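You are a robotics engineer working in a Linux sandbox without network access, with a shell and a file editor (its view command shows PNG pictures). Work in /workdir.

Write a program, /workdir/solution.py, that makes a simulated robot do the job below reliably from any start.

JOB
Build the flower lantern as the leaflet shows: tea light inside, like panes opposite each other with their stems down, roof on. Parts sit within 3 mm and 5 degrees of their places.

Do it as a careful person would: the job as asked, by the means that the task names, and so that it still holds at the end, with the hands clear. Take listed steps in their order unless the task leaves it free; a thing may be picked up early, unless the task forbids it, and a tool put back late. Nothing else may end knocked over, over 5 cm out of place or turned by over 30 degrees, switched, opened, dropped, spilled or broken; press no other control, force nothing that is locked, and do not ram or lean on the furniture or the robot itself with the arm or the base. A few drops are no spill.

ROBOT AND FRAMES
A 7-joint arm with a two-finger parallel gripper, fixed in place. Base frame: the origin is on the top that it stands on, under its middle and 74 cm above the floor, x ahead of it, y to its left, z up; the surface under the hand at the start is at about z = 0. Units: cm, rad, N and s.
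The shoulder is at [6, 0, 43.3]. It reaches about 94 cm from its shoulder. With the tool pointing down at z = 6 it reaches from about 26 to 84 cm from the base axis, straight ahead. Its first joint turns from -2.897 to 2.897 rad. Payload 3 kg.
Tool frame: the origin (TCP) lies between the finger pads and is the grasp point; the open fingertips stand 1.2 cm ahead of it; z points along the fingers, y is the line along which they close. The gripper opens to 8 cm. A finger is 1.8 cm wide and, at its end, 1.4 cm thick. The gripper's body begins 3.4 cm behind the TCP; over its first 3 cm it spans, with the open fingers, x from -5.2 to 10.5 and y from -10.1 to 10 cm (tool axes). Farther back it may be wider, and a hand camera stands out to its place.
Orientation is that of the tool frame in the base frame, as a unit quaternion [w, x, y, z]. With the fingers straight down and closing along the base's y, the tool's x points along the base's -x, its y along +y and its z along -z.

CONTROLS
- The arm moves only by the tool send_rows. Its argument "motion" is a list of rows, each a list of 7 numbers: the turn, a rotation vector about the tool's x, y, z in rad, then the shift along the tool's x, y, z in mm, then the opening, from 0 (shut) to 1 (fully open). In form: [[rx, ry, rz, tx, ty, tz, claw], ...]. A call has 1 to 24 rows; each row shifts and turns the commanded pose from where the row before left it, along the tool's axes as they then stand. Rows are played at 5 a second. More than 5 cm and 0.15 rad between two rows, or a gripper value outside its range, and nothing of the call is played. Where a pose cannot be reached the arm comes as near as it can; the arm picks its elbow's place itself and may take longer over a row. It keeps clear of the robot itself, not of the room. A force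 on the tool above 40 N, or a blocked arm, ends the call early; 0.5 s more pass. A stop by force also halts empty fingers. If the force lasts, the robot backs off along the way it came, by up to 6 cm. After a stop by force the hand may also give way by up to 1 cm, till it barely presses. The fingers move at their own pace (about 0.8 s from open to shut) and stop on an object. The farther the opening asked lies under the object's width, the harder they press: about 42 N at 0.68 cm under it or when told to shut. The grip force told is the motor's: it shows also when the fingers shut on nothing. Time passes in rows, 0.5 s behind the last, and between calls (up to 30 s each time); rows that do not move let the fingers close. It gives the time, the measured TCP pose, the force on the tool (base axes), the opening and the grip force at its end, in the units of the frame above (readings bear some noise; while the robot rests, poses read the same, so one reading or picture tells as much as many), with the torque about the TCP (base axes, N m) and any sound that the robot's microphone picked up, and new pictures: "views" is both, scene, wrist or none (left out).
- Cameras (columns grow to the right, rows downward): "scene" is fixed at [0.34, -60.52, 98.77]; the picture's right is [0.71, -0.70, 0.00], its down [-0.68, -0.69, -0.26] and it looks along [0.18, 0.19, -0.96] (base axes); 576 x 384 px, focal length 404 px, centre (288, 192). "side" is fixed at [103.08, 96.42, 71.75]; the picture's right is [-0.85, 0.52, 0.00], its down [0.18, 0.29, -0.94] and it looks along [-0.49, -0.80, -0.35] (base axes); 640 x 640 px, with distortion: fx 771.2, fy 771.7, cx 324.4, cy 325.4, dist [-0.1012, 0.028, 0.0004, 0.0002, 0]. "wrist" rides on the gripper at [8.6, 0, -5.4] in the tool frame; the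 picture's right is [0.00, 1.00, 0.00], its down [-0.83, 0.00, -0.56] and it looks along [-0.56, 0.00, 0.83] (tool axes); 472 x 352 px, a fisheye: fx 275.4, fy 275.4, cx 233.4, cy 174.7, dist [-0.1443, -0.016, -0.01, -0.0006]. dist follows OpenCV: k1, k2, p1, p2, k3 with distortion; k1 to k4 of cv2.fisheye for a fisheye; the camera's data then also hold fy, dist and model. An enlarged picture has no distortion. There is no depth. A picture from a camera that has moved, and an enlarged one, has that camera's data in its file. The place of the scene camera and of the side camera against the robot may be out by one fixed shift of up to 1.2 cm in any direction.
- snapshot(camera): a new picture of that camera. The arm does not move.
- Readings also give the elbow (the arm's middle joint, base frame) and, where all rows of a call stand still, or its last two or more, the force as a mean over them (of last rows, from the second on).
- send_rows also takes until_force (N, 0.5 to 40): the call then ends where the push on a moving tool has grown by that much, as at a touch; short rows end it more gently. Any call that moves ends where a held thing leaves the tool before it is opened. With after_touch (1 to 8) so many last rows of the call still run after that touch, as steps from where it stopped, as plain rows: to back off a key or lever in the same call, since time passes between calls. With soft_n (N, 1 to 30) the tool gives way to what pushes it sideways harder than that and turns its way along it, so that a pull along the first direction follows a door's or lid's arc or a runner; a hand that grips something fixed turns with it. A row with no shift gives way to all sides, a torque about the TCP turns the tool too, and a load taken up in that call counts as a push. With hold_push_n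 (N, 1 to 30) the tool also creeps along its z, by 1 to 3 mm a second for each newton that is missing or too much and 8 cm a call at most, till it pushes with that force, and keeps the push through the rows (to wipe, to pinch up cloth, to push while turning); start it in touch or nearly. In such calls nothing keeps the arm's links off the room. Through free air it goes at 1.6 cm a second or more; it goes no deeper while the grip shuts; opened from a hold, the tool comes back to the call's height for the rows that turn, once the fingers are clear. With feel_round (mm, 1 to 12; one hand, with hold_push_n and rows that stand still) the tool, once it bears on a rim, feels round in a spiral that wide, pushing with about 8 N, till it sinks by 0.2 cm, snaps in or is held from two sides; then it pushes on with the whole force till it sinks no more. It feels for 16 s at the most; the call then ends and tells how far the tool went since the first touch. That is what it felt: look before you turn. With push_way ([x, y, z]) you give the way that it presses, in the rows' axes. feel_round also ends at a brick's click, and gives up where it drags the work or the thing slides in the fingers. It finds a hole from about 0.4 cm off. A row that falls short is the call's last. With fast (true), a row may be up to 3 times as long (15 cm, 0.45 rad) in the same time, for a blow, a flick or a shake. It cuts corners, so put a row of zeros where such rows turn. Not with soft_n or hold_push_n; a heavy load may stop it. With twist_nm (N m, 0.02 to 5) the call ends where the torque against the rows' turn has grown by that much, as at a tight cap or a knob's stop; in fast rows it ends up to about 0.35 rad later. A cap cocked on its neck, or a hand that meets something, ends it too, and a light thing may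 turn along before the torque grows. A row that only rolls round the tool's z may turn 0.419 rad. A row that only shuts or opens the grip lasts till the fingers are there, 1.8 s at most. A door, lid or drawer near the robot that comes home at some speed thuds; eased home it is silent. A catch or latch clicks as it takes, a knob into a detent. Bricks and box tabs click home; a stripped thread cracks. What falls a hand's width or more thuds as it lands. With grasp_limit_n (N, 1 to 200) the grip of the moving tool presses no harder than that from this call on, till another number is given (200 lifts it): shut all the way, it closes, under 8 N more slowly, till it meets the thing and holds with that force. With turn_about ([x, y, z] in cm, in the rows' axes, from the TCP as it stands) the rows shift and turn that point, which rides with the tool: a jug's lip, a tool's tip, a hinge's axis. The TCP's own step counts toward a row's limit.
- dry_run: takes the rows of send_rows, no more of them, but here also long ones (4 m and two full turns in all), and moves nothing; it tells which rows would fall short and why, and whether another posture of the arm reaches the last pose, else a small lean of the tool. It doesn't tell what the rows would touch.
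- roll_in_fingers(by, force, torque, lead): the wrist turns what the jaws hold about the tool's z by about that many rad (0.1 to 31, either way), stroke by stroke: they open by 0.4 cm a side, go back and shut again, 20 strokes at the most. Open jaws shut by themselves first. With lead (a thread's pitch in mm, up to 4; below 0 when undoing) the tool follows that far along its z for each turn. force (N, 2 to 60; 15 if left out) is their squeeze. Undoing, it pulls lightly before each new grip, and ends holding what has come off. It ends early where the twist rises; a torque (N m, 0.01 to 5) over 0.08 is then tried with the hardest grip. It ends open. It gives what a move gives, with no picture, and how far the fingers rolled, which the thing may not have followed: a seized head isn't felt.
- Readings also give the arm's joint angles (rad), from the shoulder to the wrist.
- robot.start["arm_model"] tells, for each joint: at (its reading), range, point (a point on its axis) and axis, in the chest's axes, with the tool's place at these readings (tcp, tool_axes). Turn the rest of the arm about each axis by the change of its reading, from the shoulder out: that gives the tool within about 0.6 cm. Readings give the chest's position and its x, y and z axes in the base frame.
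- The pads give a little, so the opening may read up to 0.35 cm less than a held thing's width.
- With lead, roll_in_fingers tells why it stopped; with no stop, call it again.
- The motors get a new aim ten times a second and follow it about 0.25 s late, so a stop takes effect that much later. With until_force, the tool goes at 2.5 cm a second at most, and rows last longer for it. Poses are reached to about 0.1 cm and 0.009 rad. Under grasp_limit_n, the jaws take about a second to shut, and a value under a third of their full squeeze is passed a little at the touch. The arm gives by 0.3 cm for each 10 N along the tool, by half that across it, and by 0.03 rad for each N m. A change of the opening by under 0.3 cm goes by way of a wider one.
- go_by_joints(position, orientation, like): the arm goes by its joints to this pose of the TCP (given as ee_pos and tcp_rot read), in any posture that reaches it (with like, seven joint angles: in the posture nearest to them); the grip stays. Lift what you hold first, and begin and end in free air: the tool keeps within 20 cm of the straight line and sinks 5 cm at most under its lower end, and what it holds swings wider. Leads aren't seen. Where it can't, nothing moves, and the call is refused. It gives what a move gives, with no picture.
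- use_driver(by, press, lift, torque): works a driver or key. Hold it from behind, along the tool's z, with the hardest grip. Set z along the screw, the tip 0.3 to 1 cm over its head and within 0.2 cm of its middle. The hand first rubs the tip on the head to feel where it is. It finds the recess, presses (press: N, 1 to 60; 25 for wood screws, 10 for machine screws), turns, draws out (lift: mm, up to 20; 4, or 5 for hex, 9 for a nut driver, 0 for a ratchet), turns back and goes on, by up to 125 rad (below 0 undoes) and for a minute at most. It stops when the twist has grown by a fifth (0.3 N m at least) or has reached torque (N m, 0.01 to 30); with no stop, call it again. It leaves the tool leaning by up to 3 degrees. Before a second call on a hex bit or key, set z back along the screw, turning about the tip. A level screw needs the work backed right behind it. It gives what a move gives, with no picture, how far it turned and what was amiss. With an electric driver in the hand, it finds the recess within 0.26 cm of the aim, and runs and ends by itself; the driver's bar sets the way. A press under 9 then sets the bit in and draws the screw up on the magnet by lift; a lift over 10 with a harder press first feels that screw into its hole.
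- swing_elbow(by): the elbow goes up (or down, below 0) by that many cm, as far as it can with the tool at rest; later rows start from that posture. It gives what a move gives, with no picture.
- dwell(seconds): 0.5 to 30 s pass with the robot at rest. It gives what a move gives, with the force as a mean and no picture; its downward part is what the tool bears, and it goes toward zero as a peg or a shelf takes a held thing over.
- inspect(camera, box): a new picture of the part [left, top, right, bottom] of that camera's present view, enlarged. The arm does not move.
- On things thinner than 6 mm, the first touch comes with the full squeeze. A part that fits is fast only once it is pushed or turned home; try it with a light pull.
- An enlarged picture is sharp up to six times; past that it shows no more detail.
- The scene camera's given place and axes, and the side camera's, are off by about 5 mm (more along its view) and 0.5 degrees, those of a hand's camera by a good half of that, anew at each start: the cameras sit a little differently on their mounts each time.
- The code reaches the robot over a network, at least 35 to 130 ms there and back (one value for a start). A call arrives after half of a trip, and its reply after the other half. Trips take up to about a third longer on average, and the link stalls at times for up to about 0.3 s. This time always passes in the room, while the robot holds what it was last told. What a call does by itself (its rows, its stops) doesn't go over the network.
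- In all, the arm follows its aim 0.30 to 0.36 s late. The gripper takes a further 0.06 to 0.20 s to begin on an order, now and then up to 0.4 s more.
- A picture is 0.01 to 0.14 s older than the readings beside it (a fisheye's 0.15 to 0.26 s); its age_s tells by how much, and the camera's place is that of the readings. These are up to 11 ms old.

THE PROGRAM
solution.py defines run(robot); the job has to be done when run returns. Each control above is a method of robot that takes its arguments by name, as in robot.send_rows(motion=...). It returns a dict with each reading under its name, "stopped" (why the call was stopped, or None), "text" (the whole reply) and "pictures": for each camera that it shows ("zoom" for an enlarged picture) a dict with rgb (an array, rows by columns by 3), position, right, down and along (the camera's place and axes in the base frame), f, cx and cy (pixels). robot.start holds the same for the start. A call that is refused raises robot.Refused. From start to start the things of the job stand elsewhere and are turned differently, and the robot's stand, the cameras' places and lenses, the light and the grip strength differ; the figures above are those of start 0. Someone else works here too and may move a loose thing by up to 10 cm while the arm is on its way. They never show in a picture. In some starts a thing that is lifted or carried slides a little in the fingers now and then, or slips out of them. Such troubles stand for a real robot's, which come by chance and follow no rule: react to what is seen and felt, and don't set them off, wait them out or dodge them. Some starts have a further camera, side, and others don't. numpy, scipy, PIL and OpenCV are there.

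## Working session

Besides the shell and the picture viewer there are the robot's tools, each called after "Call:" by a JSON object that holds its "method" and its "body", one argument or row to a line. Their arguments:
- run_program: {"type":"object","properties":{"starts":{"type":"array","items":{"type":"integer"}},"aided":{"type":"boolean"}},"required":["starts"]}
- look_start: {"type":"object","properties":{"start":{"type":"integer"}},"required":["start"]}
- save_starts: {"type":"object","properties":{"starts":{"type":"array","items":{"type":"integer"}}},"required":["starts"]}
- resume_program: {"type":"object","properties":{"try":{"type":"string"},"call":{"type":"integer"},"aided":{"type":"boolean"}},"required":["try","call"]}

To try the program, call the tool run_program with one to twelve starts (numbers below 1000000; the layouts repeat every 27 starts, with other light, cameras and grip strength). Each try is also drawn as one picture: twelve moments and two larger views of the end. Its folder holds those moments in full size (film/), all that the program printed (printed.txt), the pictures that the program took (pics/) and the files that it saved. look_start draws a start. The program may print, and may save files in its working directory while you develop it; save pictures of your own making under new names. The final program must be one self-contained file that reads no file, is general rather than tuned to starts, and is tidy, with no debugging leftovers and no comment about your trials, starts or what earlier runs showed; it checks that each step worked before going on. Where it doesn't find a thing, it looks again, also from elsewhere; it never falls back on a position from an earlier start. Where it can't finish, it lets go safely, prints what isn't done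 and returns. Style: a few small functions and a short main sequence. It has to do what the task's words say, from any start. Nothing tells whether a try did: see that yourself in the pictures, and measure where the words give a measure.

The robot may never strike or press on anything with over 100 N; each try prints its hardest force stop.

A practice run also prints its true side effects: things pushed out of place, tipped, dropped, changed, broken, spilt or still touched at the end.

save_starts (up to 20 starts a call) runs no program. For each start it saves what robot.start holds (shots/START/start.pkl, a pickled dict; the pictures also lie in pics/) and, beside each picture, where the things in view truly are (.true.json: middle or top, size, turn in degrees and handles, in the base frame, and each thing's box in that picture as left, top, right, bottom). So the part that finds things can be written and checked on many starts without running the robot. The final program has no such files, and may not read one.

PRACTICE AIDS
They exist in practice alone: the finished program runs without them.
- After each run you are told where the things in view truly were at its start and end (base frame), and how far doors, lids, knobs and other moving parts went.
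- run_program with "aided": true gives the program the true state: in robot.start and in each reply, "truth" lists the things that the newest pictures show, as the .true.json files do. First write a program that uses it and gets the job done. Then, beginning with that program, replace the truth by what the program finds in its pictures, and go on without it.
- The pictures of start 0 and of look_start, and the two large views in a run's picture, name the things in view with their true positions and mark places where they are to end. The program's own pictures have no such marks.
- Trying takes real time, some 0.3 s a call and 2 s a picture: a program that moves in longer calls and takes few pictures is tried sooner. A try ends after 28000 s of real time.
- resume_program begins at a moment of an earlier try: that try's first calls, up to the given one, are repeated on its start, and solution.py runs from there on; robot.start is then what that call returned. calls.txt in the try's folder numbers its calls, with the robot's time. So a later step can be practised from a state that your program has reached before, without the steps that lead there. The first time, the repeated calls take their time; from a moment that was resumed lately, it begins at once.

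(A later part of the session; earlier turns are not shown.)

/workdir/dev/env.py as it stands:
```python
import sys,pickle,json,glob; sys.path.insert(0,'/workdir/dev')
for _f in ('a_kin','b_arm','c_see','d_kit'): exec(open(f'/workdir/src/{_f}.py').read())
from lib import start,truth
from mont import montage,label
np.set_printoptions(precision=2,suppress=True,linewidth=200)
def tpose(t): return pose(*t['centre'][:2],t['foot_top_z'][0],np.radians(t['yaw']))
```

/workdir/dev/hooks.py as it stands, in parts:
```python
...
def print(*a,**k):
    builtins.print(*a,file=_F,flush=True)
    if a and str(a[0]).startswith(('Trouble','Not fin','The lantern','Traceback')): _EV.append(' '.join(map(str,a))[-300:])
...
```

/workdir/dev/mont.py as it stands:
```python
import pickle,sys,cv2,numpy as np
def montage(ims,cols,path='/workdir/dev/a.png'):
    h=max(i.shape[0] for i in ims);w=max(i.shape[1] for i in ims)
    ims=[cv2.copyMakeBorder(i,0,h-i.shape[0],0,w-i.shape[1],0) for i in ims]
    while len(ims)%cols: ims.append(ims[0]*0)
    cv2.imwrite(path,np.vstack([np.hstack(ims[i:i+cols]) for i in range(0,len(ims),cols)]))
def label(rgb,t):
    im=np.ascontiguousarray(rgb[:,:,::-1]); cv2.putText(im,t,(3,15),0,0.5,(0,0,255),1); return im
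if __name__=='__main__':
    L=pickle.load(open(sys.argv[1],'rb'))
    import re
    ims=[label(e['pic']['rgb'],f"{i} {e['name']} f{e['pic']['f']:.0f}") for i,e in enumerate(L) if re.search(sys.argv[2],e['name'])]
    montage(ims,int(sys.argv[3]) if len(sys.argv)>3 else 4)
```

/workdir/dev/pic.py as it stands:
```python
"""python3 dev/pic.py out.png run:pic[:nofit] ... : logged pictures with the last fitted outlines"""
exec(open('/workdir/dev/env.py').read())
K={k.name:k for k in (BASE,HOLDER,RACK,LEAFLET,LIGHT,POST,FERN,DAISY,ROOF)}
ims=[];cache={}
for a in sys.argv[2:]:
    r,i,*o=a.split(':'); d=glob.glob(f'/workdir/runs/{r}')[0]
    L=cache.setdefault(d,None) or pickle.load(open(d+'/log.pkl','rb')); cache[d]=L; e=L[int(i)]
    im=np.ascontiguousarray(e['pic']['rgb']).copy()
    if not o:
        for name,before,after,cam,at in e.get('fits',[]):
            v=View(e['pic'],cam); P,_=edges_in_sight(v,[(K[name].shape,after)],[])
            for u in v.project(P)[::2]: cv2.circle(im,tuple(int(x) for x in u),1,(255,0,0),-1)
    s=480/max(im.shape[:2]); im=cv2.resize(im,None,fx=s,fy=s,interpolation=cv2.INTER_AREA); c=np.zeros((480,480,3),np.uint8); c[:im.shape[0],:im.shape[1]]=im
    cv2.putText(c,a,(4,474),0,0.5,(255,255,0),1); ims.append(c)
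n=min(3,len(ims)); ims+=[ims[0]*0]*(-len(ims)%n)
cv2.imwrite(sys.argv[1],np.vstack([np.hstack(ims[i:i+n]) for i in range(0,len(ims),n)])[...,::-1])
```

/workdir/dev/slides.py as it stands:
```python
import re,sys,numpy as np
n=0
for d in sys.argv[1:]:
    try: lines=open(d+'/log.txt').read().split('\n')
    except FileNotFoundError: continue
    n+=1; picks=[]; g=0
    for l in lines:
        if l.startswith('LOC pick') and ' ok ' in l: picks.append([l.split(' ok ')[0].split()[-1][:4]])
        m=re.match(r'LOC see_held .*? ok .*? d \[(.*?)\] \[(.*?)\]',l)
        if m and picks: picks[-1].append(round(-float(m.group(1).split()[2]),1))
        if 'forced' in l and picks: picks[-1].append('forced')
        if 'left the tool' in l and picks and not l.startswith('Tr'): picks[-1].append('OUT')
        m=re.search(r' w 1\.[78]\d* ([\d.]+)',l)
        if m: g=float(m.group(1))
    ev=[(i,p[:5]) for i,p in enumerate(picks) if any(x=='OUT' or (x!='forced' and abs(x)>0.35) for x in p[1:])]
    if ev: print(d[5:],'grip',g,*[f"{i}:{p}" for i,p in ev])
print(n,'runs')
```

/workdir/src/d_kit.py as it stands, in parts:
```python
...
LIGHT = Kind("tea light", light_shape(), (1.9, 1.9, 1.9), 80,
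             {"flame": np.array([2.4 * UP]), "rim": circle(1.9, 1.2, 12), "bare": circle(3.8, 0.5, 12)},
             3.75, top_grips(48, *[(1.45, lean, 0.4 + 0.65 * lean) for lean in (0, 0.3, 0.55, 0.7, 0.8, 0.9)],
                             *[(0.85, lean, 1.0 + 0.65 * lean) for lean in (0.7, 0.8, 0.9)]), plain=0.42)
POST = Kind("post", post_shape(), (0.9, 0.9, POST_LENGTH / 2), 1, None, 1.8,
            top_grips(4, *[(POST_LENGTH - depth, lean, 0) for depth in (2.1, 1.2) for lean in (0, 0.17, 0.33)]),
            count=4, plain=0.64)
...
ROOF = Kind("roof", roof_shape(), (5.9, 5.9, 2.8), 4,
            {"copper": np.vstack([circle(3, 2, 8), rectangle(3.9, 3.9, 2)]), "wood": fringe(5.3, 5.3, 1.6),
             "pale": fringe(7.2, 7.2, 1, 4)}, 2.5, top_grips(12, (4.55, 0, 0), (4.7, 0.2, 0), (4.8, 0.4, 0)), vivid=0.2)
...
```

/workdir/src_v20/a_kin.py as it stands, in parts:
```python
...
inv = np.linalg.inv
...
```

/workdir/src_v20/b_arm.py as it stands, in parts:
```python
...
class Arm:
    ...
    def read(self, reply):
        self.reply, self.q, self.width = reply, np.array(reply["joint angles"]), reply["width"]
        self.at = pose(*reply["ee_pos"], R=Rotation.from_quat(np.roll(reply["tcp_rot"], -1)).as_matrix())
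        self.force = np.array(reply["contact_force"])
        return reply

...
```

Call:
{"method": "run_program", "body": {
  "starts": [736859,403957,200587,733494,764649,123052,182195,606120,605682,452977,171483,176394],
  "aided": true
}}

```text
start 736859: the program ran to its end; ended at 519 s after 351 calls; force stops 0; side effects: none; picture: runs/023_start736859/film.png
truly, at the start (base frame, cm): slate lantern base middle [24.7, -38.5, 1.6], turned -80.0 degrees; battery tea light middle [28.3, -64.3, 1.9], turned -161.0 degrees; grooved post middle [20.1, -17.7, 7.2], turned -91.0 degrees; grooved post middle [26.1, -17.9, 7.2], turned -1.0 degrees; grooved post middle [20.0, -23.7, 7.2], turned -1.0 degrees; grooved post middle [26.0, -23.9, 7.2], turned 89.0 degrees; fern pane middle [6.9, -61.7, 6.1], turned -105.0 degrees; daisy pane middle [11.1, -62.8, 6.1], turned -105.0 degrees; fern pane middle [15.4, -64.0, 6.1], turned -105.0 degrees; daisy pane middle [19.6, -65.1, 6.1], turned -105.0 degrees; lantern roof middle [31.2, -5.5, 2.8], turned -68.0 degrees; pane holder middle [13.2, -63.4, 1.5], turned -105.0 degrees; post holder middle [23.0, -20.8, 1.5], turned -91.0 degrees; lantern leaflet middle [52.7, -47.4, 13.3], turned -88.0 degrees
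truly, at the end (base frame, cm): slate lantern base middle [24.7, -38.5, 1.6], turned -80.0 degrees; battery tea light middle [24.6, -38.5, 4.5], turned -139.0 degrees; grooved post middle [28.0, -33.6, 7.1], turned -170.0 degrees; grooved post middle [19.8, -35.1, 7.1], turned -80.0 degrees; grooved post middle [29.5, -41.9, 7.1], turned 100.0 degrees; grooved post middle [21.3, -43.4, 7.1], turned 10.0 degrees; fern pane middle [23.9, -34.4, 7.9], turned 10.0 degrees; daisy pane middle [20.5, -39.3, 7.9], turned -79.0 degrees; fern pane middle [25.4, -42.7, 7.9], turned -170.0 degrees; daisy pane middle [28.7, -37.7, 7.9], turned -80.0 degrees; lantern roof middle [24.7, -38.5, 15.1], turned 100.0 degrees; post holder middle [23.0, -20.8, 1.5], turned -91.0 degrees; lantern leaflet middle [52.7, -47.4, 13.3], turned -88.0 degrees; pane holder middle [13.2, -63.4, 1.5], turned -105.0 degrees
Trouble: the daisy pane slid in the fingers and was set back
The lantern is built.

start 403957: the program ran to its end; ended at 498 s after 319 calls; force stops 0; side effects: none; picture: runs/023_start403957/film.png
truly, at the start (base frame, cm): slate lantern base middle [9.8, -28.1, 1.6], turned 4.0 degrees; battery tea light middle [27.9, -27.6, 1.9], turned 74.0 degrees; grooved post middle [24.2, -8.5, 7.2], turned -86.0 degrees; grooved post middle [30.1, -8.1, 7.2], turned 4.0 degrees; grooved post middle [24.6, -14.5, 7.2], turned 4.0 degrees; grooved post middle [30.6, -14.0, 7.2], turned 94.0 degrees; fern pane middle [20.1, -42.6, 6.1], turned -123.0 degrees; daisy pane middle [23.8, -45.0, 6.1], turned -123.0 degrees; fern pane middle [27.5, -47.4, 6.1], turned -123.0 degrees; daisy pane middle [31.2, -49.8, 6.1], turned -123.0 degrees; lantern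 roof middle [26.3, 11.6, 2.8], turned -70.0 degrees; pane holder middle [25.6, -46.2, 1.5], turned -123.0 degrees
truly, at the end (base frame, cm): slate lantern base middle [9.8, -28.1, 1.6], turned 4.0 degrees; battery tea light middle [9.7, -28.1, 4.5], turned 96.0 degrees; grooved post middle [14.2, -32.0, 7.1], turned 94.0 degrees; grooved post middle [13.7, -23.6, 7.1], turned -176.0 degrees; grooved post middle [5.3, -24.1, 7.1], turned -86.0 degrees; grooved post middle [5.9, -32.5, 7.1], turned 4.0 degrees; fern pane middle [9.5, -23.9, 7.9], turned 4.0 degrees; daisy pane middle [5.6, -28.3, 7.9], turned -86.0 degrees; fern pane middle [10.1, -32.2, 7.9], turned -176.0 degrees; daisy pane middle [13.9, -27.8, 7.9], turned -86.0 degrees; lantern roof middle [9.8, -28.0, 15.1], turned -176.0 degrees; pane holder middle [25.6, -46.2, 1.5], turned -123.0 degrees; post holder middle [27.4, -11.3, 1.5], turned -86.0 degrees
The lantern is built.

start 200587: the program ran to its end; ended at 461 s after 314 calls; force stops 0; side effects: none; picture: runs/023_start200587/film.png
truly, at the start (base frame, cm): slate lantern base middle [42.6, -29.6, 1.6], turned -67.0 degrees; battery tea light middle [83.3, -34.6, 1.9], turned -19.0 degrees; grooved post middle [21.9, -22.1, 7.2], turned -6.0 degrees; grooved post middle [22.6, -16.2, 7.2], turned 84.0 degrees; grooved post middle [27.9, -22.8, 7.2], turned 84.0 degrees; grooved post middle [28.5, -16.8, 7.2], turned 174.0 degrees; fern pane middle [66.1, -23.8, 6.1], turned -8.0 degrees; daisy pane middle [66.7, -19.4, 6.1], turned -8.0 degrees; fern pane middle [67.3, -15.0, 6.1], turned -8.0 degrees; daisy pane middle [68.0, -10.7, 6.1], turned -8.0 degrees; lantern roof middle [9.4, -24.3,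 2.8], turned 4.0 degrees; pane holder middle [67.0, -17.2, 1.5], turned -8.0 degrees; lantern leaflet middle [39.6, 9.6, 13.3], turned 9.0 degrees; post holder middle [25.2, -19.5, 1.5], turned -6.0 degrees
truly, at the end (base frame, cm): slate lantern base middle [42.6, -29.6, 1.6], turned -67.0 degrees; battery tea light middle [42.6, -29.6, 4.5], turned 76.0 degrees; grooved post middle [44.8, -24.1, 7.1], turned -157.0 degrees; grooved post middle [37.1, -27.4, 7.1], turned -67.0 degrees; grooved post middle [48.1, -31.9, 7.1], turned 113.0 degrees; grooved post middle [40.3, -35.1, 7.1], turned 23.0 degrees; fern pane middle [44.2, -33.5, 7.9], turned 23.0 degrees; daisy pane middle [46.5, -28.0, 7.9], turned -67.0 degrees; fern pane middle [40.9, -25.8, 7.9], turned 23.0 degrees; daisy pane middle [38.7, -31.2, 7.9], turned -67.0 degrees; lantern roof middle [42.5, -29.6, 15.1], turned -158.0 degrees; post holder middle [25.2, -19.5, 1.5], turned -6.0 degrees; pane holder middle [67.0, -17.2, 1.5], turned -8.0 degrees; lantern leaflet middle [39.6, 9.6, 13.3], turned 9.0 degrees
The lantern is built.

start 733494: the program ran to its end; ended at 541 s after 359 calls; force stops 0; side effects: none; picture: runs/023_start733494/film.png
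truly, at the start (base frame, cm): slate lantern base middle [28.7, -40.2, 1.6], turned -47.0 degrees; battery tea light middle [12.9, -54.9, 1.9], turned 93.0 degrees; grooved post middle [8.5, -23.1, 7.2], turned -96.0 degrees; grooved post middle [14.5, -23.7, 7.2], turned -6.0 degrees; grooved post middle [7.9, -29.1, 7.2], turned -6.0 degrees; grooved post middle [13.9, -29.7, 7.2], turned 84.0 degrees; fern pane middle [19.4, -61.6, 6.1], turned -77.0 degrees; daisy pane middle [23.7, -60.6, 6.1], turned -77.0 degrees; fern pane middle [28.0, -59.6, 6.1], turned -77.0 degrees; daisy pane middle [32.3, -58.6, 6.1], turned -77.0 degrees; lantern roof middle [24.5, -3.5, 2.8], turned -108.0 degrees; pane holder middle [25.9, -60.1, 1.5], turned -77.0 degrees; post holder middle [11.2, -26.4, 1.5], turned -96.0 degrees
truly, at the end (base frame, cm): slate lantern base middle [28.7, -40.2, 1.6], turned -47.0 degrees; battery tea light middle [28.7, -40.2, 4.5], turned 122.0 degrees; grooved post middle [28.9, -34.3, 7.1], turned -137.0 degrees; grooved post middle [22.8, -40.0, 7.1], turned -47.0 degrees; grooved post middle [34.6, -40.5, 7.1], turned 134.0 degrees; grooved post middle [28.5, -46.2, 7.1], turned 43.0 degrees; fern pane middle [25.9, -37.1, 7.9], turned -137.0 degrees; daisy pane middle [25.7, -43.1, 7.9], turned -48.0 degrees; fern pane middle [31.6, -43.3, 7.9], turned -137.0 degrees; daisy pane middle [31.8, -37.3, 7.9], turned -48.0 degrees; lantern roof middle [28.7, -40.2, 15.1], turned 43.0 degrees; lantern leaflet middle [52.1, -42.1, 13.3], turned -86.0 degrees; pane holder middle [26.0, -60.1, 1.5], turned -76.0 degrees; post holder middle [11.2, -26.4, 1.5], turned -96.0 degrees
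Trouble: the leaflet isn't to be seen
The lantern is built.

start 764649: the program ran to its end; ended at 496 s after 350 calls; force stops 0; side effects: none; picture: runs/023_start764649/film.png
truly, at the start (base frame, cm): slate lantern base middle [44.7, -35.6, 1.6], turned -166.0 degrees; battery tea light middle [36.8, -6.0, 1.9], turned -24.0 degrees; grooved post middle [18.5, -16.8, 7.2], turned -3.0 degrees; grooved post middle [18.8, -10.8, 7.2], turned 87.0 degrees; grooved post middle [24.5, -17.1, 7.2], turned 87.0 degrees; grooved post middle [24.8, -11.1, 7.2], turned 177.0 degrees; fern pane middle [59.6, -18.2, 6.1], turned 8.0 degrees; daisy pane middle [59.1, -13.9, 6.1], turned 8.0 degrees; fern pane middle [58.5, -9.5, 6.1], turned 8.0 degrees; daisy pane middle [57.9, -5.1, 6.1], turned 8.0 degrees; lantern roof middle [5.8, -24.0, 2.8], turned -4.0 degrees; post holder middle [21.7, -13.9, 1.5], turned -3.0 degrees; pane holder middle [58.8, -11.7, 1.5], turned 8.0 degrees; lantern leaflet middle [38.8, 9.8, 13.3], turned 0.0 degrees
truly, at the end (base frame, cm): slate lantern base middle [44.7, -35.6, 1.6], turned -166.0 degrees; battery tea light middle [44.6, -35.6, 4.5], turned -130.0 degrees; grooved post middle [49.8, -38.7, 7.1], turned 104.0 degrees; grooved post middle [47.7, -30.6, 7.1], turned -166.0 degrees; grooved post middle [41.6, -40.7, 7.1], turned 13.0 degrees; grooved post middle [39.6, -32.5, 7.1], turned -76.0 degrees; fern pane middle [45.6, -39.8, 7.9], turned 14.0 degrees; daisy pane middle [48.8, -34.6, 7.9], turned -76.0 degrees; fern pane middle [43.7, -31.6, 7.9], turned 14.0 degrees; daisy pane middle [40.6, -36.6, 7.9], turned -76.0 degrees; lantern roof middle [44.6, -35.6, 15.1], turned 104.0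 degrees; pane holder middle [58.8, -11.7, 1.5], turned 8.0 degrees; post holder middle [21.7, -13.9, 1.5], turned -3.0 degrees
Trouble: the roof isn't where it was
The lantern is built.

start 123052: the program ran to its end; ended at 634 s after 417 calls; force stops 0; side effects: none; picture: runs/023_start123052/film.png
truly, at the start (base frame, cm): slate lantern base middle [32.7, 12.8, 1.6], turned -176.0 degrees; battery tea light middle [47.4, 8.7, 1.9], turned -35.0 degrees; grooved post middle [25.5, -9.5, 7.2], turned 49.0 degrees; grooved post middle [20.9, -5.6, 7.2], turned 139.0 degrees; grooved post middle [29.4, -4.9, 7.2], turned 139.0 degrees; grooved post middle [24.8, -1.0, 7.2], turned -131.0 degrees; fern pane middle [56.2, 23.8, 6.1], turned 61.0 degrees; daisy pane middle [52.4, 25.9, 6.1], turned 61.0 degrees; fern pane middle [48.5, 28.0, 6.1], turned 61.0 degrees; daisy pane middle [44.7, 30.2, 6.1], turned 61.0 degrees; lantern roof middle [15.2, -18.8, 2.8], turned 31.0 degrees; post holder middle [25.1, -5.3, 1.5], turned 49.0 degrees
truly, at the end (base frame, cm): slate lantern base middle [32.7, 12.8, 1.6], turned -176.0 degrees; battery tea light middle [32.7, 12.8, 4.5], turned -93.0 degrees; grooved post middle [37.2, 8.9, 7.1], turned 94.0 degrees; grooved post middle [28.9, 8.2, 7.1], turned 4.0 degrees; grooved post middle [28.2, 16.6, 7.1], turned -85.0 degrees; grooved post middle [36.6, 17.3, 7.1], turned -175.0 degrees; fern pane middle [33.1, 8.6, 7.9], turned 4.0 degrees; daisy pane middle [36.9, 13.2, 7.9], turned -86.0 degrees; fern pane middle [32.4, 17.0, 7.9], turned -175.0 degrees; daisy pane middle [28.5, 12.4, 7.9], turned -85.0 degrees; lantern roof middle [32.7, 12.7, 15.1], turned 5.0 degrees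; lantern leaflet middle [23.8, 34.0, 13.3], turned 57.0 degrees; post holder middle [25.2, -5.2, 1.5], turned 49.0 degrees; pane holder middle [50.5, 27.0, 1.5], turned 61.0 degrees
Trouble: the post slid in the fingers and was set back
Trouble: the post slid in the fingers and was set back
The lantern is built.

start 182195: the program ran to its end; ended at 452 s after 335 calls; force stops 0; side effects: none; picture: runs/023_start182195/film.png
truly, at the start (base frame, cm): slate lantern base middle [44.5, -29.2, 1.6], turned -27.0 degrees; battery tea light middle [44.8, -12.2, 1.9], turned -29.0 degrees; grooved post middle [21.5, -15.8, 7.2], turned -7.0 degrees; grooved post middle [22.2, -9.9, 7.2], turned 83.0 degrees; grooved post middle [27.5, -16.5, 7.2], turned 83.0 degrees; grooved post middle [28.2, -10.6, 7.2], turned 173.0 degrees; fern pane middle [66.2, -27.4, 6.1], turned -10.0 degrees; daisy pane middle [67.0, -23.1, 6.1], turned -10.0 degrees; fern pane middle [67.8, -18.7, 6.1], turned -10.0 degrees; daisy pane middle [68.5, -14.4, 6.1], turned -10.0 degrees; lantern roof middle [5.9, -19.4, 2.8], turned 15.0 degrees; pane holder middle [67.4, -20.9, 1.5], turned -10.0 degrees; post holder middle [24.8, -13.2, 1.5], turned -7.0 degrees; lantern leaflet middle [47.1, 10.2, 13.3], turned -3.0 degrees
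truly, at the end (base frame, cm): slate lantern base middle [44.5, -29.2, 1.6], turned -27.0 degrees; battery tea light middle [44.5, -29.2, 4.5], turned -73.0 degrees; grooved post middle [65.2, -20.6, 3.9], turned 70.0 degrees; grooved post middle [22.2, -9.9, 7.2], turned 83.0 degrees; grooved post middle [50.2, -27.4, 7.1], turned 153.0 degrees; grooved post middle [38.8, -31.0, 7.1], turned -27.0 degrees; fern pane middle [66.2, -27.4, 6.1], turned -10.0 degrees; daisy pane middle [67.0, -23.4, 6.0], turned -10.0 degrees; fern pane middle [67.8, -18.7, 6.1], turned -10.0 degrees; daisy pane middle [68.5, -14.4, 6.1], turned -10.0 degrees; lantern roof middle [5.9, -19.4, 2.8], turned 15.0 degrees
Trouble: the post's seat can't be reached
Trouble: the post's seat can't be reached
Trouble: the post's seat can't be reached
Trouble: not all parts in the post holder are plain to see
Trouble: the post's seat can't be reached
Trouble: not all parts in the post holder are plain to see
Trouble: the post's seat can't be reached
Trouble: the arm was stopped on its way (the held thing left the tool; the commanded pose is now the measured one)
Not finished, as the post isn't in its place. Still to set in: post, post, fern pane, fern pane, daisy pane, daisy pane, roof

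start 606120: the program ran to its end; ended at 582 s after 384 calls; force stops 0; side effects: none; picture: runs/023_start606120/film.png
truly, at the start (base frame, cm): slate lantern base middle [40.5, -16.0, 1.6], turned -131.0 degrees; battery tea light middle [52.2, -28.4, 1.9], turned 4.0 degrees; grooved post middle [28.7, 1.0, 7.2], turned -35.0 degrees; grooved post middle [32.1, 5.9, 7.2], turned 55.0 degrees; grooved post middle [33.6, -2.5, 7.2], turned 55.0 degrees; grooved post middle [37.0, 2.4, 7.2], turned 145.0 degrees; fern pane middle [57.9, -35.8, 6.1], turned -49.0 degrees; daisy pane middle [61.3, -33.0, 6.1], turned -49.0 degrees; fern pane middle [64.6, -30.1, 6.1], turned -49.0 degrees; daisy pane middle [67.9, -27.2, 6.1], turned -49.0 degrees; lantern roof middle [26.3, 20.0, 2.8], turned -42.0 degrees; pane holder middle [62.9, -31.5, 1.5], turned -49.0 degrees; lantern leaflet middle [67.0, 0.7, 13.3], turned -48.0 degrees; post holder middle [32.9, 1.7, 1.5], turned -35.0 degrees
truly, at the end (base frame, cm): slate lantern base middle [40.5, -16.0, 1.6], turned -131.0 degrees; battery tea light middle [40.5, -16.0, 4.5], turned -5.0 degrees; grooved post middle [40.2, -10.1, 7.1], turned -131.0 degrees; grooved post middle [40.9, -21.9, 7.1], turned 48.0 degrees; grooved post middle [34.6, -16.4, 7.1], turned -41.0 degrees; grooved post middle [46.5, -15.6, 7.1], turned 139.0 degrees; fern pane middle [43.3, -12.8, 7.9], turned -41.0 degrees; daisy pane middle [37.4, -13.2, 7.9], turned -132.0 degrees; fern pane middle [37.7, -19.1, 7.9], turned -41.0 degrees; daisy pane middle [43.8, -18.8, 7.9], turned 48.0 degrees; lantern roof middle [40.7, -16.0, 15.1], turned -41.0 degrees; post holder middle [32.9, 1.7, 1.5], turned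 -35.0 degrees; lantern leaflet middle [67.0, 0.7, 13.3], turned -48.0 degrees; pane holder middle [62.9, -31.5, 1.5], turned -49.0 degrees
Trouble: the fern pane slid in the fingers and was set back
Trouble: the fern pane slid in the fingers and was set back
The lantern is built.

start 605682: the program ran to its end; ended at 491 s after 327 calls; force stops 0; side effects: none; picture: runs/023_start605682/film.png
truly, at the start (base frame, cm): slate lantern base middle [34.4, 39.1, 1.6], turned 58.0 degrees; battery tea light middle [1.0, 72.3, 1.9], turned -132.0 degrees; grooved post middle [14.0, 27.7, 7.2], turned 106.0 degrees; grooved post middle [8.3, 26.0, 7.2], turned -164.0 degrees; grooved post middle [12.4, 33.4, 7.2], turned -164.0 degrees; grooved post middle [6.6, 31.7, 7.2], turned -74.0 degrees; fern pane middle [24.2, 65.6, 6.1], turned 121.0 degrees; daisy pane middle [20.5, 63.3, 6.1], turned 121.0 degrees; fern pane middle [16.7, 61.0, 6.1], turned 121.0 degrees; daisy pane middle [12.9, 58.7, 6.1], turned 121.0 degrees; lantern roof middle [28.6, 21.1, 2.8], turned 88.0 degrees; pane holder middle [18.6, 62.2, 1.5], turned 121.0 degrees; post holder middle [10.3, 29.7, 1.5], turned 106.0 degrees; lantern leaflet middle [-13.4, 50.3, 13.3], turned 90.0 degrees
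truly, at the end (base frame, cm): slate lantern base middle [34.4, 39.1, 1.6], turned 58.0 degrees; battery tea light middle [34.4, 39.0, 4.5], turned 166.0 degrees; grooved post middle [33.1, 44.9, 7.1], turned -123.0 degrees; grooved post middle [35.7, 33.3, 7.1], turned 57.0 degrees; grooved post middle [40.2, 40.4, 7.1], turned 148.0 degrees; grooved post middle [28.6, 37.8, 7.1], turned -32.0 degrees; fern pane middle [32.1, 35.6, 7.9], turned 148.0 degrees; daisy pane middle [38.0, 36.9, 7.9], turned 58.0 degrees; fern pane middle [36.7, 42.6, 7.9], turned 148.0 degrees; daisy pane middle [30.9, 41.4, 7.9], turned 58.0 degrees; lantern roof middle [34.4, 39.2, 15.1], turned 57.0 degrees; post holder middle [10.3, 29.7, 1.5], turned 106.0 degrees; pane holder middle [18.6, 62.2, 1.5], turned 121.0 degrees
Trouble: the fern pane slid in the fingers and was set back
The lantern is built.

start 452977: the program ran to its end; ended at 499 s after 328 calls; force stops 0; side effects: none; picture: runs/023_start452977/film.png
truly, at the start (base frame, cm): slate lantern base middle [17.0, -39.5, 1.6], turned 158.0 degrees; battery tea light middle [23.2, -75.3, 1.9], turned -138.0 degrees; grooved post middle [20.7, -17.7, 7.2], turned -89.0 degrees; grooved post middle [26.7, -17.6, 7.2], turned 1.0 degrees; grooved post middle [20.9, -23.7, 7.2], turned 1.0 degrees; grooved post middle [26.9, -23.6, 7.2], turned 91.0 degrees; fern pane middle [15.9, -63.6, 6.1], turned -89.0 degrees; daisy pane middle [20.3, -63.6, 6.1], turned -89.0 degrees; fern pane middle [24.7, -63.5, 6.1], turned -89.0 degrees; daisy pane middle [29.1, -63.4, 6.1], turned -89.0 degrees; lantern roof middle [26.0, -3.5, 2.8], turned -110.0 degrees; pane holder middle [22.5, -63.5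, 1.5], turned -89.0 degrees
truly, at the end (base frame, cm): slate lantern base middle [17.0, -39.5, 1.6], turned 158.0 degrees; battery tea light middle [17.0, -39.6, 4.5], turned -100.0 degrees; grooved post middle [14.7, -34.1, 7.1], turned -112.0 degrees; grooved post middle [19.4, -45.0, 7.1], turned 68.0 degrees; grooved post middle [22.5, -37.2, 7.1], turned 158.0 degrees; grooved post middle [11.5, -41.9, 7.1], turned -22.0 degrees; fern pane middle [18.6, -35.7, 7.9], turned -21.0 degrees; daisy pane middle [13.1, -38.0, 7.9], turned -112.0 degrees; fern pane middle [15.5, -43.5, 7.9], turned -22.0 degrees; daisy pane middle [20.9, -41.1, 7.9], turned -111.0 degrees; lantern roof middle [17.0, -39.6, 15.1], turned 69.0 degrees; post holder middle [23.8, -20.7, 1.5], turned -89.0 degrees; pane holder middle [22.5, -63.5, 1.5], turned -89.0 degrees; lantern leaflet middle [47.6, -35.1, 13.3], turned -82.0 degrees
The lantern is built.

start 171483: the program ran to its end; ended at 476 s after 327 calls; force stops 0; side effects: none; picture: runs/023_start171483/film.png
truly, at the start (base frame, cm): slate lantern base middle [46.3, -20.7, 1.6], turned 25.0 degrees; battery tea light middle [68.5, -30.0, 1.9], turned -131.0 degrees; grooved post middle [21.5, -12.6, 7.2], turned -5.0 degrees; grooved post middle [22.0, -6.6, 7.2], turned 85.0 degrees; grooved post middle [27.5, -13.2, 7.2], turned 85.0 degrees; grooved post middle [28.0, -7.2, 7.2], turned 175.0 degrees; fern pane middle [67.2, -18.5, 6.1], turned 11.0 degrees; daisy pane middle [66.4, -14.2, 6.1], turned 11.0 degrees; fern pane middle [65.6, -9.8, 6.1], turned 11.0 degrees; daisy pane middle [64.8, -5.5, 6.1], turned 11.0 degrees; lantern roof middle [5.6, -21.5, 2.8], turned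 29.0 degrees; lantern leaflet middle [42.1, 13.1, 13.3], turned -4.0 degrees; pane holder middle [66.0, -12.0, 1.5], turned 11.0 degrees; post holder middle [24.8, -9.9, 1.5], turned -5.0 degrees
truly, at the end (base frame, cm): slate lantern base middle [46.3, -20.7, 1.6], turned 25.0 degrees; battery tea light middle [46.2, -20.7, 4.5], turned -119.0 degrees; grooved post middle [51.9, -22.7, 7.1], turned 115.0 degrees; grooved post middle [40.7, -18.7, 7.1], turned -65.0 degrees; grooved post middle [44.3, -26.3, 7.1], turned 25.0 degrees; grooved post middle [48.3, -15.1, 7.1], turned -155.0 degrees; fern pane middle [48.1, -24.5, 7.9], turned 25.0 degrees; daisy pane middle [50.1, -18.9, 7.9], turned -65.0 degrees; fern pane middle [44.5, -16.9, 7.9], turned 25.0 degrees; daisy pane middle [42.5, -22.5, 7.9], turned -65.0 degrees; lantern roof middle [46.3, -20.6, 15.1], turned -155.0 degrees; pane holder middle [66.0, -12.0, 1.5], turned 11.0 degrees; post holder middle [24.8, -9.9, 1.5], turned -5.0 degrees; lantern leaflet middle [42.1, 13.1, 13.3], turned -4.0 degrees
Trouble: the tea light isn't where it was
The lantern is built.

start 176394: the program ran to its end; ended at 522 s after 347 calls; force stops 0; side effects: none; picture: runs/023_start176394/film.png
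truly, at the start (base frame, cm): slate lantern base middle [47.1, -11.7, 1.6], turned 9.0 degrees; battery tea light middle [77.1, 15.5, 1.9], turned -173.0 degrees; grooved post middle [24.2, -15.0, 7.2], turned 47.0 degrees; grooved post middle [19.8, -10.9, 7.2], turned 137.0 degrees; grooved post middle [28.3, -10.6, 7.2], turned 137.0 degrees; grooved post middle [23.9, -6.5, 7.2], turned -133.0 degrees; fern pane middle [67.0, 5.6, 6.1], turned 72.0 degrees; daisy pane middle [62.8, 7.0, 6.1], turned 72.0 degrees; fern pane middle [58.6, 8.4, 6.1], turned 72.0 degrees; daisy pane middle [54.4, 9.7, 6.1], turned 72.0 degrees; lantern roof middle [23.9, -36.8, 2.8], turned 35.0 degrees; post holder middle [24.0, -10.8, 1.5], turned 47.0 degrees
truly, at the end (base frame, cm): slate lantern base middle [47.1, -11.7, 1.6], turned 9.0 degrees; battery tea light middle [47.2, -11.7, 4.5], turned 121.0 degrees; grooved post middle [42.3, -8.2, 7.1], turned -81.0 degrees; grooved post middle [43.7, -16.5, 7.1], turned 9.0 degrees; grooved post middle [50.6, -6.9, 7.1], turned -171.0 degrees; grooved post middle [52.0, -15.2, 7.1], turned 99.0 degrees; fern pane middle [47.8, -15.9, 7.9], turned 9.0 degrees; daisy pane middle [51.4, -11.1, 7.9], turned 99.0 degrees; fern pane middle [46.5, -7.6, 7.9], turned 9.0 degrees; daisy pane middle [43.0, -12.3, 7.9], turned 99.0 degrees; lantern roof middle [47.2, -11.7, 15.1], turned 99.0 degrees; post holder middle [24.0, -10.8, 1.5], turned 47.0 degrees; pane holder middle [60.7, 7.7, 1.5], turned 72.0 degrees; lantern leaflet middle [32.1, 24.4, 13.3], turned 29.0 degrees
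The lantern is built.
```

```bash
cd /workdir && python3 dev/slides.py runs/023_*; grep -vE 'confirm|COLOUR' runs/023_start182195/log.txt | awk '/PLAN_GRIP post/{n++} n>=3' | head -50 | cut -c1-200
```

```text
12 runs
PLAN_GRIP post h 10.2 lean 0.00 q [-0.49  0.23 -0.49  2.76 -2.6  -0.21 -2.95]
   161 send 218.6 [38.79, -30.72, 16.17] F [-0.   0.1  0.2] T [0.01, -0.01, 0.01] w 3.48 0.0  
   162 go_b 219.8 [38.83, -30.66, 20.17] F [0.8 0.8 0.7] T [-0.02, 0.0, 0.01] w 3.48 0.1 q [-1.27  0.2   0.48  2.56 -0.23  0.41 -3.26] dq 0.02  
   163 go_b 221.9 [39.32, -29.11, 19.87] F [ 0.2 -0.4 -0.3] T [-0.04, -0.02, 0.0] w 3.48 0.0 q [-0.84  0.18  0.01  2.62 -1.08  0.16 -3.07] dq 0.02  
   164 go_b 224.0 [35.02, -21.07, 18.96] F [-0.8  0.4 -0.9] T [0.03, 0.0, 0.01] w 3.48 0.0 q [-0.38  0.15 -0.48  2.69 -1.95 -0.09 -2.86] dq 0.03  
   165 go_b 226.0 [21.61, -15.95, 19.6] F [ 0.2  0.6 -0.2] T [0.01, 0.0, 0.01] w 3.48 0.1 q [ 0.04  0.13 -0.95  2.74 -2.8  -0.34 -2.69] dq 0.04  
   166 go_b 227.8 [21.56, -15.87, 15.62] F [ 0.   0.7 -0.2] T [0.0, 0.05, 0.0] w 3.48 0.0 q [-0.38  0.23 -0.62  2.78 -2.47 -0.21 -3.11] dq 0.16  
   167 send 228.9 [21.57, -15.88, 15.62] F [ 0.2 -0.1  0.5] T [-0.02, -0.03, 0.0] w 3.48 0.1  
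LOC clasp post ok 0.97 pic [49] f536 [ 21.6 -15.8   7.2] d [-0.03  0.1  -0.  ] [-0.     0.001  0.005] ERR [ 0.06 -0.04 -0.05] yaw 0.6 tilt 0
   169 send 230.1 [21.54, -15.77, 14.88] F [0.9 0.6 0.1] T [0.04, -0.01, 0.0] w 3.48 0.0  
   170 send 232.6 [21.72, -15.82, 11.17] F [-0.3  0.6 -0.2] T [0.01, -0.01, 0.01] w 3.48 0.0  
   171 send 234.1 [21.71, -15.82, 11.17] F [-0.2 -0.2  0.3] T [0.0, 0.05, 0.0] w 1.8 28.5  
   172 send 236.4 [21.63, -15.73, 15.73] F [ 0.5 -0.1 -0.5] T [-0.02, 0.02, 0.01] w 1.8 29.0  
LOC see_held post NO 0.64 pic [50] f331 [ 21.5 -15.8  11.7] d [-0.  0.  0.] [ 0. -0.  0.] ERR [-0.12  0.05  0.01] yaw -0.4 tilt 0
LOC see_held post ok 0.64 pic [50] f331 [ 21.6 -14.5  12.1] d [-0.01  3.34  0.76] [ 0.342  0.001 -0.   ] ERR [0.02 1.32 0.42] yaw -0.4 tilt 0
Trouble: the post's seat can't be reached
   174 dwel 238.5 [21.63, -15.73, 15.73] F [-0.1 -0.1 -0.5] T [0.01, 0.01, 0.03] w 1.8 29.9  
   175 send 241.2 [21.55, -15.86, 26.73] F [ 0.5 -1.4  0.5] T [-0.01, 0.01, 0.01] w 1.8 28.9  {'out of reach, approached as far as the arm can': 'row 9 (row 9: joint 5, 6 at its end (1 is at the shoul
   176 go_b 243.5 [28.84, -32.01, 34.75] F [-1.4 -0.7  0.1] T [0.01, -0.02, 0.02] w 1.8 29.0 q [ 1.09  0.56 -2.01  2.52 -2.77 -0.3  -2.67] dq 0.01  
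   177 go_b 246.7 [49.77, -20.36, 27.04] F [ 0.6 -0.7  0. ] T [0.01, 0.02, 0.0] w 1.8 29.2 q [ 0.68  0.08 -1.08  2.56 -1.76  0.42 -1.88] dq 0.01  
   178 go_b 249.5 [45.29, -5.28, 40.62] F [ 0.2  0.6 -0.3] T [0.03, 0.0, 0.0] w 1.8 28.6 q [ 0.26 -0.4  -0.15  2.59 -0.74  1.14 -1.09] dq 0.01  
   179 dwel 250.5 [45.32, -5.28, 40.62] F [-0.1 -0.4 -0.1] T [0.01, 0.0, -0.01] w 1.8 29.2  
SURVEY missing []
   185 go_b 253.9 [46.47, -17.93, 36.86] F [ 0.6 -0.4 -1.4] T [0.01, 0.0, 0.02] w 1.8 29.5 q [-0.26 -0.36 -0.2   2.74 -1.71  0.36 -1.24] dq 0.01  
   186 go_b 256.4 [24.02, -13.3, 27.21] F [-0.6  0.4 -0.2] T [0.01, 0.0, -0.01] w 1.8 29.3 q [-0.83 -0.31 -0.2   2.9  -2.67 -0.42 -1.41] dq 0.02  
   187 dwel 257.4 [24.02, -13.31, 27.23] F [ 0.  -0.3 -0.1] T [0.0, -0.02, -0.01] w 1.8 29.5  
LOC take_stock post holder ok 0.96 pic [56] f851 [ 24.9 -13.2   1.5] d [0.05 0.11 0.  ] [ 0.     0.    -0.001] ERR [-0.   -0.01  0.  ] yaw 0.5 tilt 0
LOC take_stock post NO 0.12 pic [56] f851 [ 28.2 -10.6   7.2] d [-0.  0.  0.] [0. 0. 0.] ERR [ 6.02 -0.67 -0.05] yaw -89.5 tilt 0
LOC take_stock post ok 0.96 pic [56] f851 [22.3 -9.9  7.1] d [0.02 0.   0.  ] [ 0.002 -0.    -0.005] ERR [ 0.07  0.   -0.05] yaw -89.8 tilt 0
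READ_GROOVES True ERR [ 0.07  0.   -0.05] yaw 0.2 tilt 0
LOC take_stock post NO 0.37 pic [56] f851 [ 21.6 -15.8   7.2] d [0. 0. 0.] [0. 0. 0.] ERR [-0.62 -5.95 -0.05] yaw -89.5 tilt 0
LOC take_stock post NO 0.17 pic [56] f851 [ 27.5 -16.5   7.2] d [-0.  0.  0.] [0. 0. 0.] ERR [ 5.34 -6.63 -0.05] yaw -89.5 tilt 0
   189 go_by_joints REFUSED it found no way there; nothing moved [ 44.3 -28.3  31.7] from [-0.83 -0.31 -0.2   2.9  -2.67 -0.42 -1.41] to [-0.71 -0.05 -0.12  2.56 -1.79 -0.01 -1.4 ]
   190 go_b 259.4 [35.24, -21.01, 29.37] F [ 0.  -0.6 -1.4] T [0.03, 0.03, 0.01] w 1.8 28.7 q [-0.72 -0.18 -0.18  2.71 -2.33 -0.22 -1.29] dq 0.11  
   191 go_b 260.9 [44.41, -28.26, 31.78] F [ 0.7 -0.4 -0.3] T [0.03, 0.06, 0.0] w 1.8 28.8 q [-0.8  -0.05 -0.03  2.55 -1.8  -0.02 -1.4 ] dq 0.09  
   192 go_b 263.2 [56.15, -35.05, 32.47] F [ 0.5  0.  -0.1] T [0.0, -0.02, 0.04] w 1.8 29.1 q [-0.6   0.21 -0.02  2.21 -0.93  0.4  -1.39] dq 0.02  
   193 go_b 265.3 [64.79, -25.08, 26.6] F [ 1.3  0.  -0.2] T [-0.01, 0.04, 0.0] w 1.8 28.7 q [-0.45  0.47  0.05  1.86 -0.04  0.81 -1.39] dq 0.00  
   194 dwel 266.3 [64.79, -25.08, 26.58] F [-0.1 -0.1 -0.2] T [-0.02, -0.04, -0.01] w 1.8 28.7  
LOC take_stock pane rack ok 0.90 pic [57] f522 [ 67.4 -20.9   1.5] d [-0.09 -0.05  0.  ] [ 0.     0.    -0.001] ERR [-0.02 -0.02 -0.  ] yaw 0.1 tilt 0
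LOC take_stock fern pane ok 0.78 pic [57] f522 [ 66.2 -27.4   6. ] d [-0.04 -0.01 -0.  ] [ 0.005 -0.001  0.012] ERR [-0.01 -0.05 -0.05] yaw 0.8 tilt 0
READ_FLOWER True fern pane [ 66.2 -27.4   6. ]
LOC take_stock fern pane ok 0.83 pic [57] f522 [ 67. -23.   6.] d [ 0.01  0.05 -0.  ] [-0.002 -0.001  0.013] ERR [ 0.02  0.07 -0.05] yaw 0.8 tilt 0
READ_FLOWER True daisy pane [ 67. -23.   6.]
LOC take_stock fern pane ok 0.97 pic [57] f522 [ 67.8 -18.7   6. ] d [ 0.01  0.03 -0.  ] [-0.001 -0.002  0.011] ERR [-0.04 -0.01 -0.05] yaw 0.7 tilt 0
READ_FLOWER True fern pane [ 67.8 -18.7   6. ]
LOC take_stock fern pane ok 0.95 pic [57] f522 [ 68.5 -14.4   6. ] d [ 0.01 -0.01 -0.  ] [ 0.    -0.001 -0.002] ERR [ 0.01 -0.03 -0.05] yaw -0.0 tilt 0
READ_FLOWER True daisy pane [ 68.5 -14.4   6. ]
Trouble: the post's seat can't be reached
   196 dwel 268.0 [64.79, -25.08, 26.59] F [ 0.2  0.4 -0.3] T [0.01, 0.0, 0.04] w 1.8 29.0  
   197 send 270.5 [65.01, -25.17, 38.06] F [ 0.3 -0.5  0. ] T [-0.01, -0.06, 0.01] w 1.8 28.7  
```

```bash
cd /workdir && python3 dev/pic.py pics/a1.png 023_start182195:50:n 023_start182195:50 023_start182195:45:n; python3 dev/sum.py runs/023_* | cut -c1-160 | grep -v confirmW
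```

```text
miss 023_start123052 confirm roof 0.45 pic 46 f 275
miss 023_start123052 confirm roof 0.44 pic 48 f 275
miss 023_start182195 see_held post 0.64 pic 50 f 331
FALSE+ 023_start182195 see_held post 0.64 pic 50 [0.02 1.32 0.42] -0.4
miss 023_start452977 confirm tea light 0.39 pic 11 f 275
miss 023_start452977 confirm leaflet 0.53 pic 18 f 275
at_home pane good 44 [0.71 0.74 0.74] 0.8 | bad 0 [] | maxerr 0.23
at_home post good 46 [0.9  0.91 0.93] 0.97 | bad 0 [] | maxerr 0.15
at_home roof good 11 [0.8  0.81 0.84] 0.87 | bad 0 [] | maxerr 0.19
at_home tea light good 12 [0.85 0.85 0.87] 0.88 | bad 0 [] | maxerr 0.26
clasp pane good 48 [0.78 0.79 0.8 ] 0.86 | bad 0 [] | maxerr 0.13
clasp post good 49 [0.92 0.93 0.93] 0.97 | bad 0 [] | maxerr 0.15
clasp roof good 11 [0.76 0.78 0.79] 0.86 | bad 1 [0.17] | maxerr 0.12
clasp tea light good 12 [0.84 0.87 0.87] 0.92 | bad 1 [0.2] | maxerr 0.16
confirm base good 40 [0.85 0.86 0.86] 0.96 | bad 0 [] | maxerr 0.83
confirm leaflet good 25 [0.73 0.73 0.74] 0.85 | bad 0 [] | maxerr 0.69
confirm pane rack good 11 [0.71 0.75 0.76] 0.87 | bad 0 [] | maxerr 0.40
confirm post holder good 29 [0.82 0.83 0.83] 0.91 | bad 0 [] | maxerr 0.85
confirm roof good 35 [0.65 0.66 0.78] 0.82 | bad 0 [] | maxerr 0.75
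confirm tea light good 25 [0.74 0.8  0.8 ] 0.92 | bad 1 [0.23] | maxerr 0.98
put base good 122 [0.76 0.77 0.79] 0.89 | bad 0 [] | maxerr 0.13
see_held pane good 94 [0.76 0.79 0.82] 0.9 | bad 0 [] | maxerr 0.19
see_held post good 101 [0.64 0.78 0.86] 0.97 | bad 1 [0.64] | maxerr 1.39
see_held roof good 22 [0.75 0.75 0.76] 0.875 | bad 0 [] | maxerr 0.22
see_held tea light good 25 [0.67 0.78 0.78] 0.86 | bad 0 [] | maxerr 0.15
take_stock pane good 90 [0.65 0.67 0.71] 0.875 | bad 2 [0.32 0.19] | maxerr 0.18
take_stock pane rack good 23 [0.7  0.79 0.81] 0.88 | bad 0 [] | maxerr 0.10
take_stock post good 71 [0.76 0.8  0.81] 0.92 | bad 47 [0.56 0.48 0.45] | maxerr 0.16
take_stock post holder good 22 [0.82 0.84 0.85] 0.925 | bad 0 [] | maxerr 0.12
```

View /workdir/pics/a1.png

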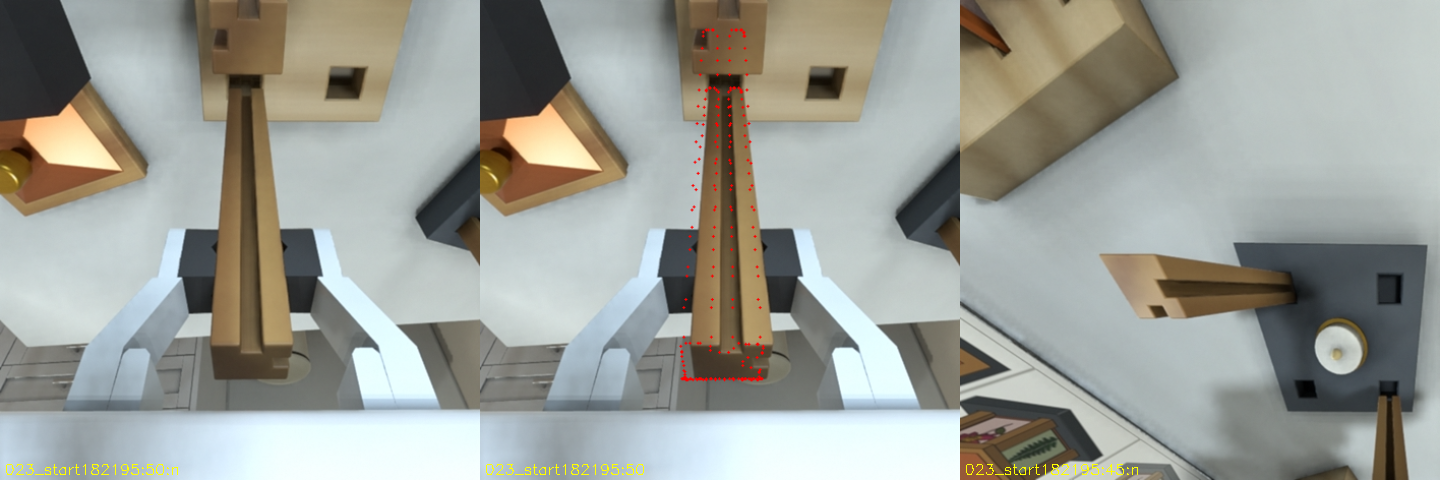

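```bash
cd /workdir && cat > dev/held.py <<'EOF'
exec(open('/workdir/dev/env.py').read())
import collections, re, multiprocessing as mp
K={k.name:k for k in (LIGHT,POST,FERN,DAISY,ROOF)}
def yoff(H):
    # the part's axis where it is nearest to the TCP
    p=H[:3,3]-H[:3,2]*(H[:3,2]@H[:3,3]); return p[1]
def one(d):
    L=pickle.load(open(d+'/log.pkl','rb')); out=[]
    pics={int(m.group(1)) for m in re.finditer(r'LOC see_held .*? ok .*?pic \[(\d+)\]',open(d+'/log.txt').read())}
    for i in sorted(pics):
        for name,before,after,cam,at in L[i].get('fits',[])[-1:]:
            b,a=inv(at)@before,inv(at)@after
            out.append((name[-4:],yoff(b),yoff(a),b[1,2],a[1,2]))
    return out
R=collections.defaultdict(list)
for o in mp.Pool().map(one,sorted(glob.glob('/workdir/runs/02[0-3]_*'))):
    for n,*r in o: R[n].append(r)
for n,r in R.items():
    r=np.array(r); print(n,len(r),'y before sd %.3f max %.2f | after sd %.3f max %.2f corr %.2f'%(r[:,0].std(),abs(r[:,0]).max(),r[:,1].std(),abs(r[:,1]).max(),np.corrcoef(r[:,0],r[:,1])[0,1]),'| tilt before sd %.4f max %.3f after sd %.4f max %.3f'%(r[:,2].std(),abs(r[:,2]).max(),r[:,3].std(),abs(r[:,3]).max()))
EOF
python3 dev/held.py
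```

```text
ight 101 y before sd 0.045 max 0.09 | after sd 0.039 max 0.08 corr 0.99 | tilt before sd 0.0017 max 0.004 after sd 0.0018 max 0.004
post 362 y before sd 0.051 max 0.17 | after sd 0.032 max 0.15 corr 0.62 | tilt before sd 0.0021 max 0.006 after sd 0.0026 max 0.008
pane 496 y before sd 0.041 max 0.14 | after sd 0.029 max 0.09 corr 0.59 | tilt before sd 0.0023 max 0.006 after sd 0.0042 max 0.015
roof 78 y before sd 0.043 max 0.09 | after sd 0.031 max 0.07 corr 0.89 | tilt before sd 0.0019 max 0.006 after sd 0.0043 max 0.012
```

```bash
cd /workdir && grep -H -A1 'LOC see_held .* NO ' runs/01[789]_*/log.txt runs/02[0-3]_*/log.txt | grep 'LOC see_held' | cut -c6-190
```

```text
019_start31009/log.txt:LOC see_held post NO 0.48 pic [83] f303 [20.8 -5.6 11.4] d [ 0. -0.  0.] [ 0. -0.  0.] ERR [-0.07 -0.12  0.02] yaw 0.0 tilt 0
019_start31009/log.txt:LOC see_held post NO 0.51 pic [83] f303 [20.8 -5.6 11.4] d [ 0. -0.  0.] [ 0. -0.  0.] ERR [-0.07 -0.12  0.02] yaw 0.0 tilt 0
019_start31009/log.txt:LOC see_held post NO 0.51 pic [84] f303 [37.3  8.9 11.9] d [ 0. -0.  0.] [-0. -0. -0.] ERR [-0.14 -0.02 -0.07] yaw -0.6 tilt 0
019_start31009/log.txt:LOC see_held post NO 0.54 pic [84] f303 [37.3  8.9 11.9] d [ 0. -0.  0.] [-0. -0. -0.] ERR [-0.14 -0.02 -0.07] yaw -0.6 tilt 0
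020_start41503/log.txt:LOC see_held daisy pane NO 0.53 pic [137] f310 [ 38.6 -31.2  21.8] d [0. 0. 0.] [-0. -0.  0.] ERR [ 0.52 -0.72  2.74] yaw 0.1 tilt 11
020_start41503/log.txt-LOC see_held daisy pane ok 0.67 pic [137] f310 [ 39.1 -32.3  22. ] d [ 2.99 -0.03  0.52] [ 0.    -0.359 -0.011] ERR [ 0.95 -1.79  2.92] yaw -0.6 tilt 11
020_start41503/log.txt:LOC see_held daisy pane NO 0.54 pic [432] f310 [ 67.3 -10.8  11.7] d [ 0. -0.  0.] [ 0.  0. -0.] ERR [ 1.22 -0.42  2.68] yaw 0.2 tilt 19
020_start41503/log.txt-LOC see_held daisy pane ok 0.67 pic [432] f310 [ 68.6 -11.   11.8] d [3.23 0.02 0.59] [-0.002 -0.388  0.009] ERR [ 2.46 -0.59  2.79] yaw 1.2 tilt 19
020_start41503/log.txt:LOC see_held daisy pane NO 0.56 pic [442] f310 [ 68.  -10.5  11.5] d [ 0. -0.  0.] [-0.  0. -0.] ERR [ 1.02 -0.22  2.92] yaw 0.2 tilt 13
020_start41503/log.txt-LOC see_held daisy pane ok 0.64 pic [442] f310 [ 67.4 -10.4  11.1] d [-1.42  0.05 -0.38] [0.005 0.148 0.007] ERR [ 0.4  -0.12  2.46] yaw 0.5 tilt 13
020_start47512/log.txt:LOC see_held post NO 0.55 pic [45] f320 [26.9 28.7 11.5] d [0. 0. 0.] [-0. -0.  0.] ERR [-0.09  0.01  0.03] yaw 0.5 tilt 1
020_start47512/log.txt:LOC see_held post NO 0.55 pic [45] f320 [26.9 28.7 11.5] d [0. 0. 0.] [-0. -0.  0.] ERR [-0.09  0.01  0.03] yaw 0.5 tilt 1
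020_start47512/log.txt:LOC see_held post NO 0.54 pic [46] f320 [39.5 12.7 11.9] d [0. 0. 0.] [ 0.  0. -0.] ERR [-0.06 -0.1   0.03] yaw -0.2 tilt 1
020_start47512/log.txt:LOC see_held post NO 0.59 pic [46] f320 [39.5 12.7 11.9] d [0. 0. 0.] [ 0.  0. -0.] ERR [-0.06 -0.1   0.03] yaw -0.2 tilt 1
020_start47512/log.txt:LOC see_held post NO 0.57 pic [48] f320 [39.5 12.8 10. ] d [ 0. -0.  0.] [ 0.  0. -0.] ERR [-0.   -0.16 -0.01] yaw -0.2 tilt 1
020_start47512/log.txt:LOC see_held post NO 0.58 pic [48] f320 [39.5 12.8 10. ] d [ 0. -0.  0.] [ 0.  0. -0.] ERR [-0.   -0.16 -0.01] yaw -0.2 tilt 1
023_start182195/log.txt:LOC see_held post NO 0.64 pic [50] f331 [ 21.5 -15.8  11.7] d [-0.  0.  0.] [ 0. -0.  0.] ERR [-0.12  0.05  0.01] yaw -0.4 tilt 0
023_start182195/log.txt-LOC see_held post ok 0.64 pic [50] f331 [ 21.6 -14.5  12.1] d [-0.01  3.34  0.76] [ 0.342  0.001 -0.   ] ERR [0.02 1.32 0.42] yaw -0.4 tilt 0
```

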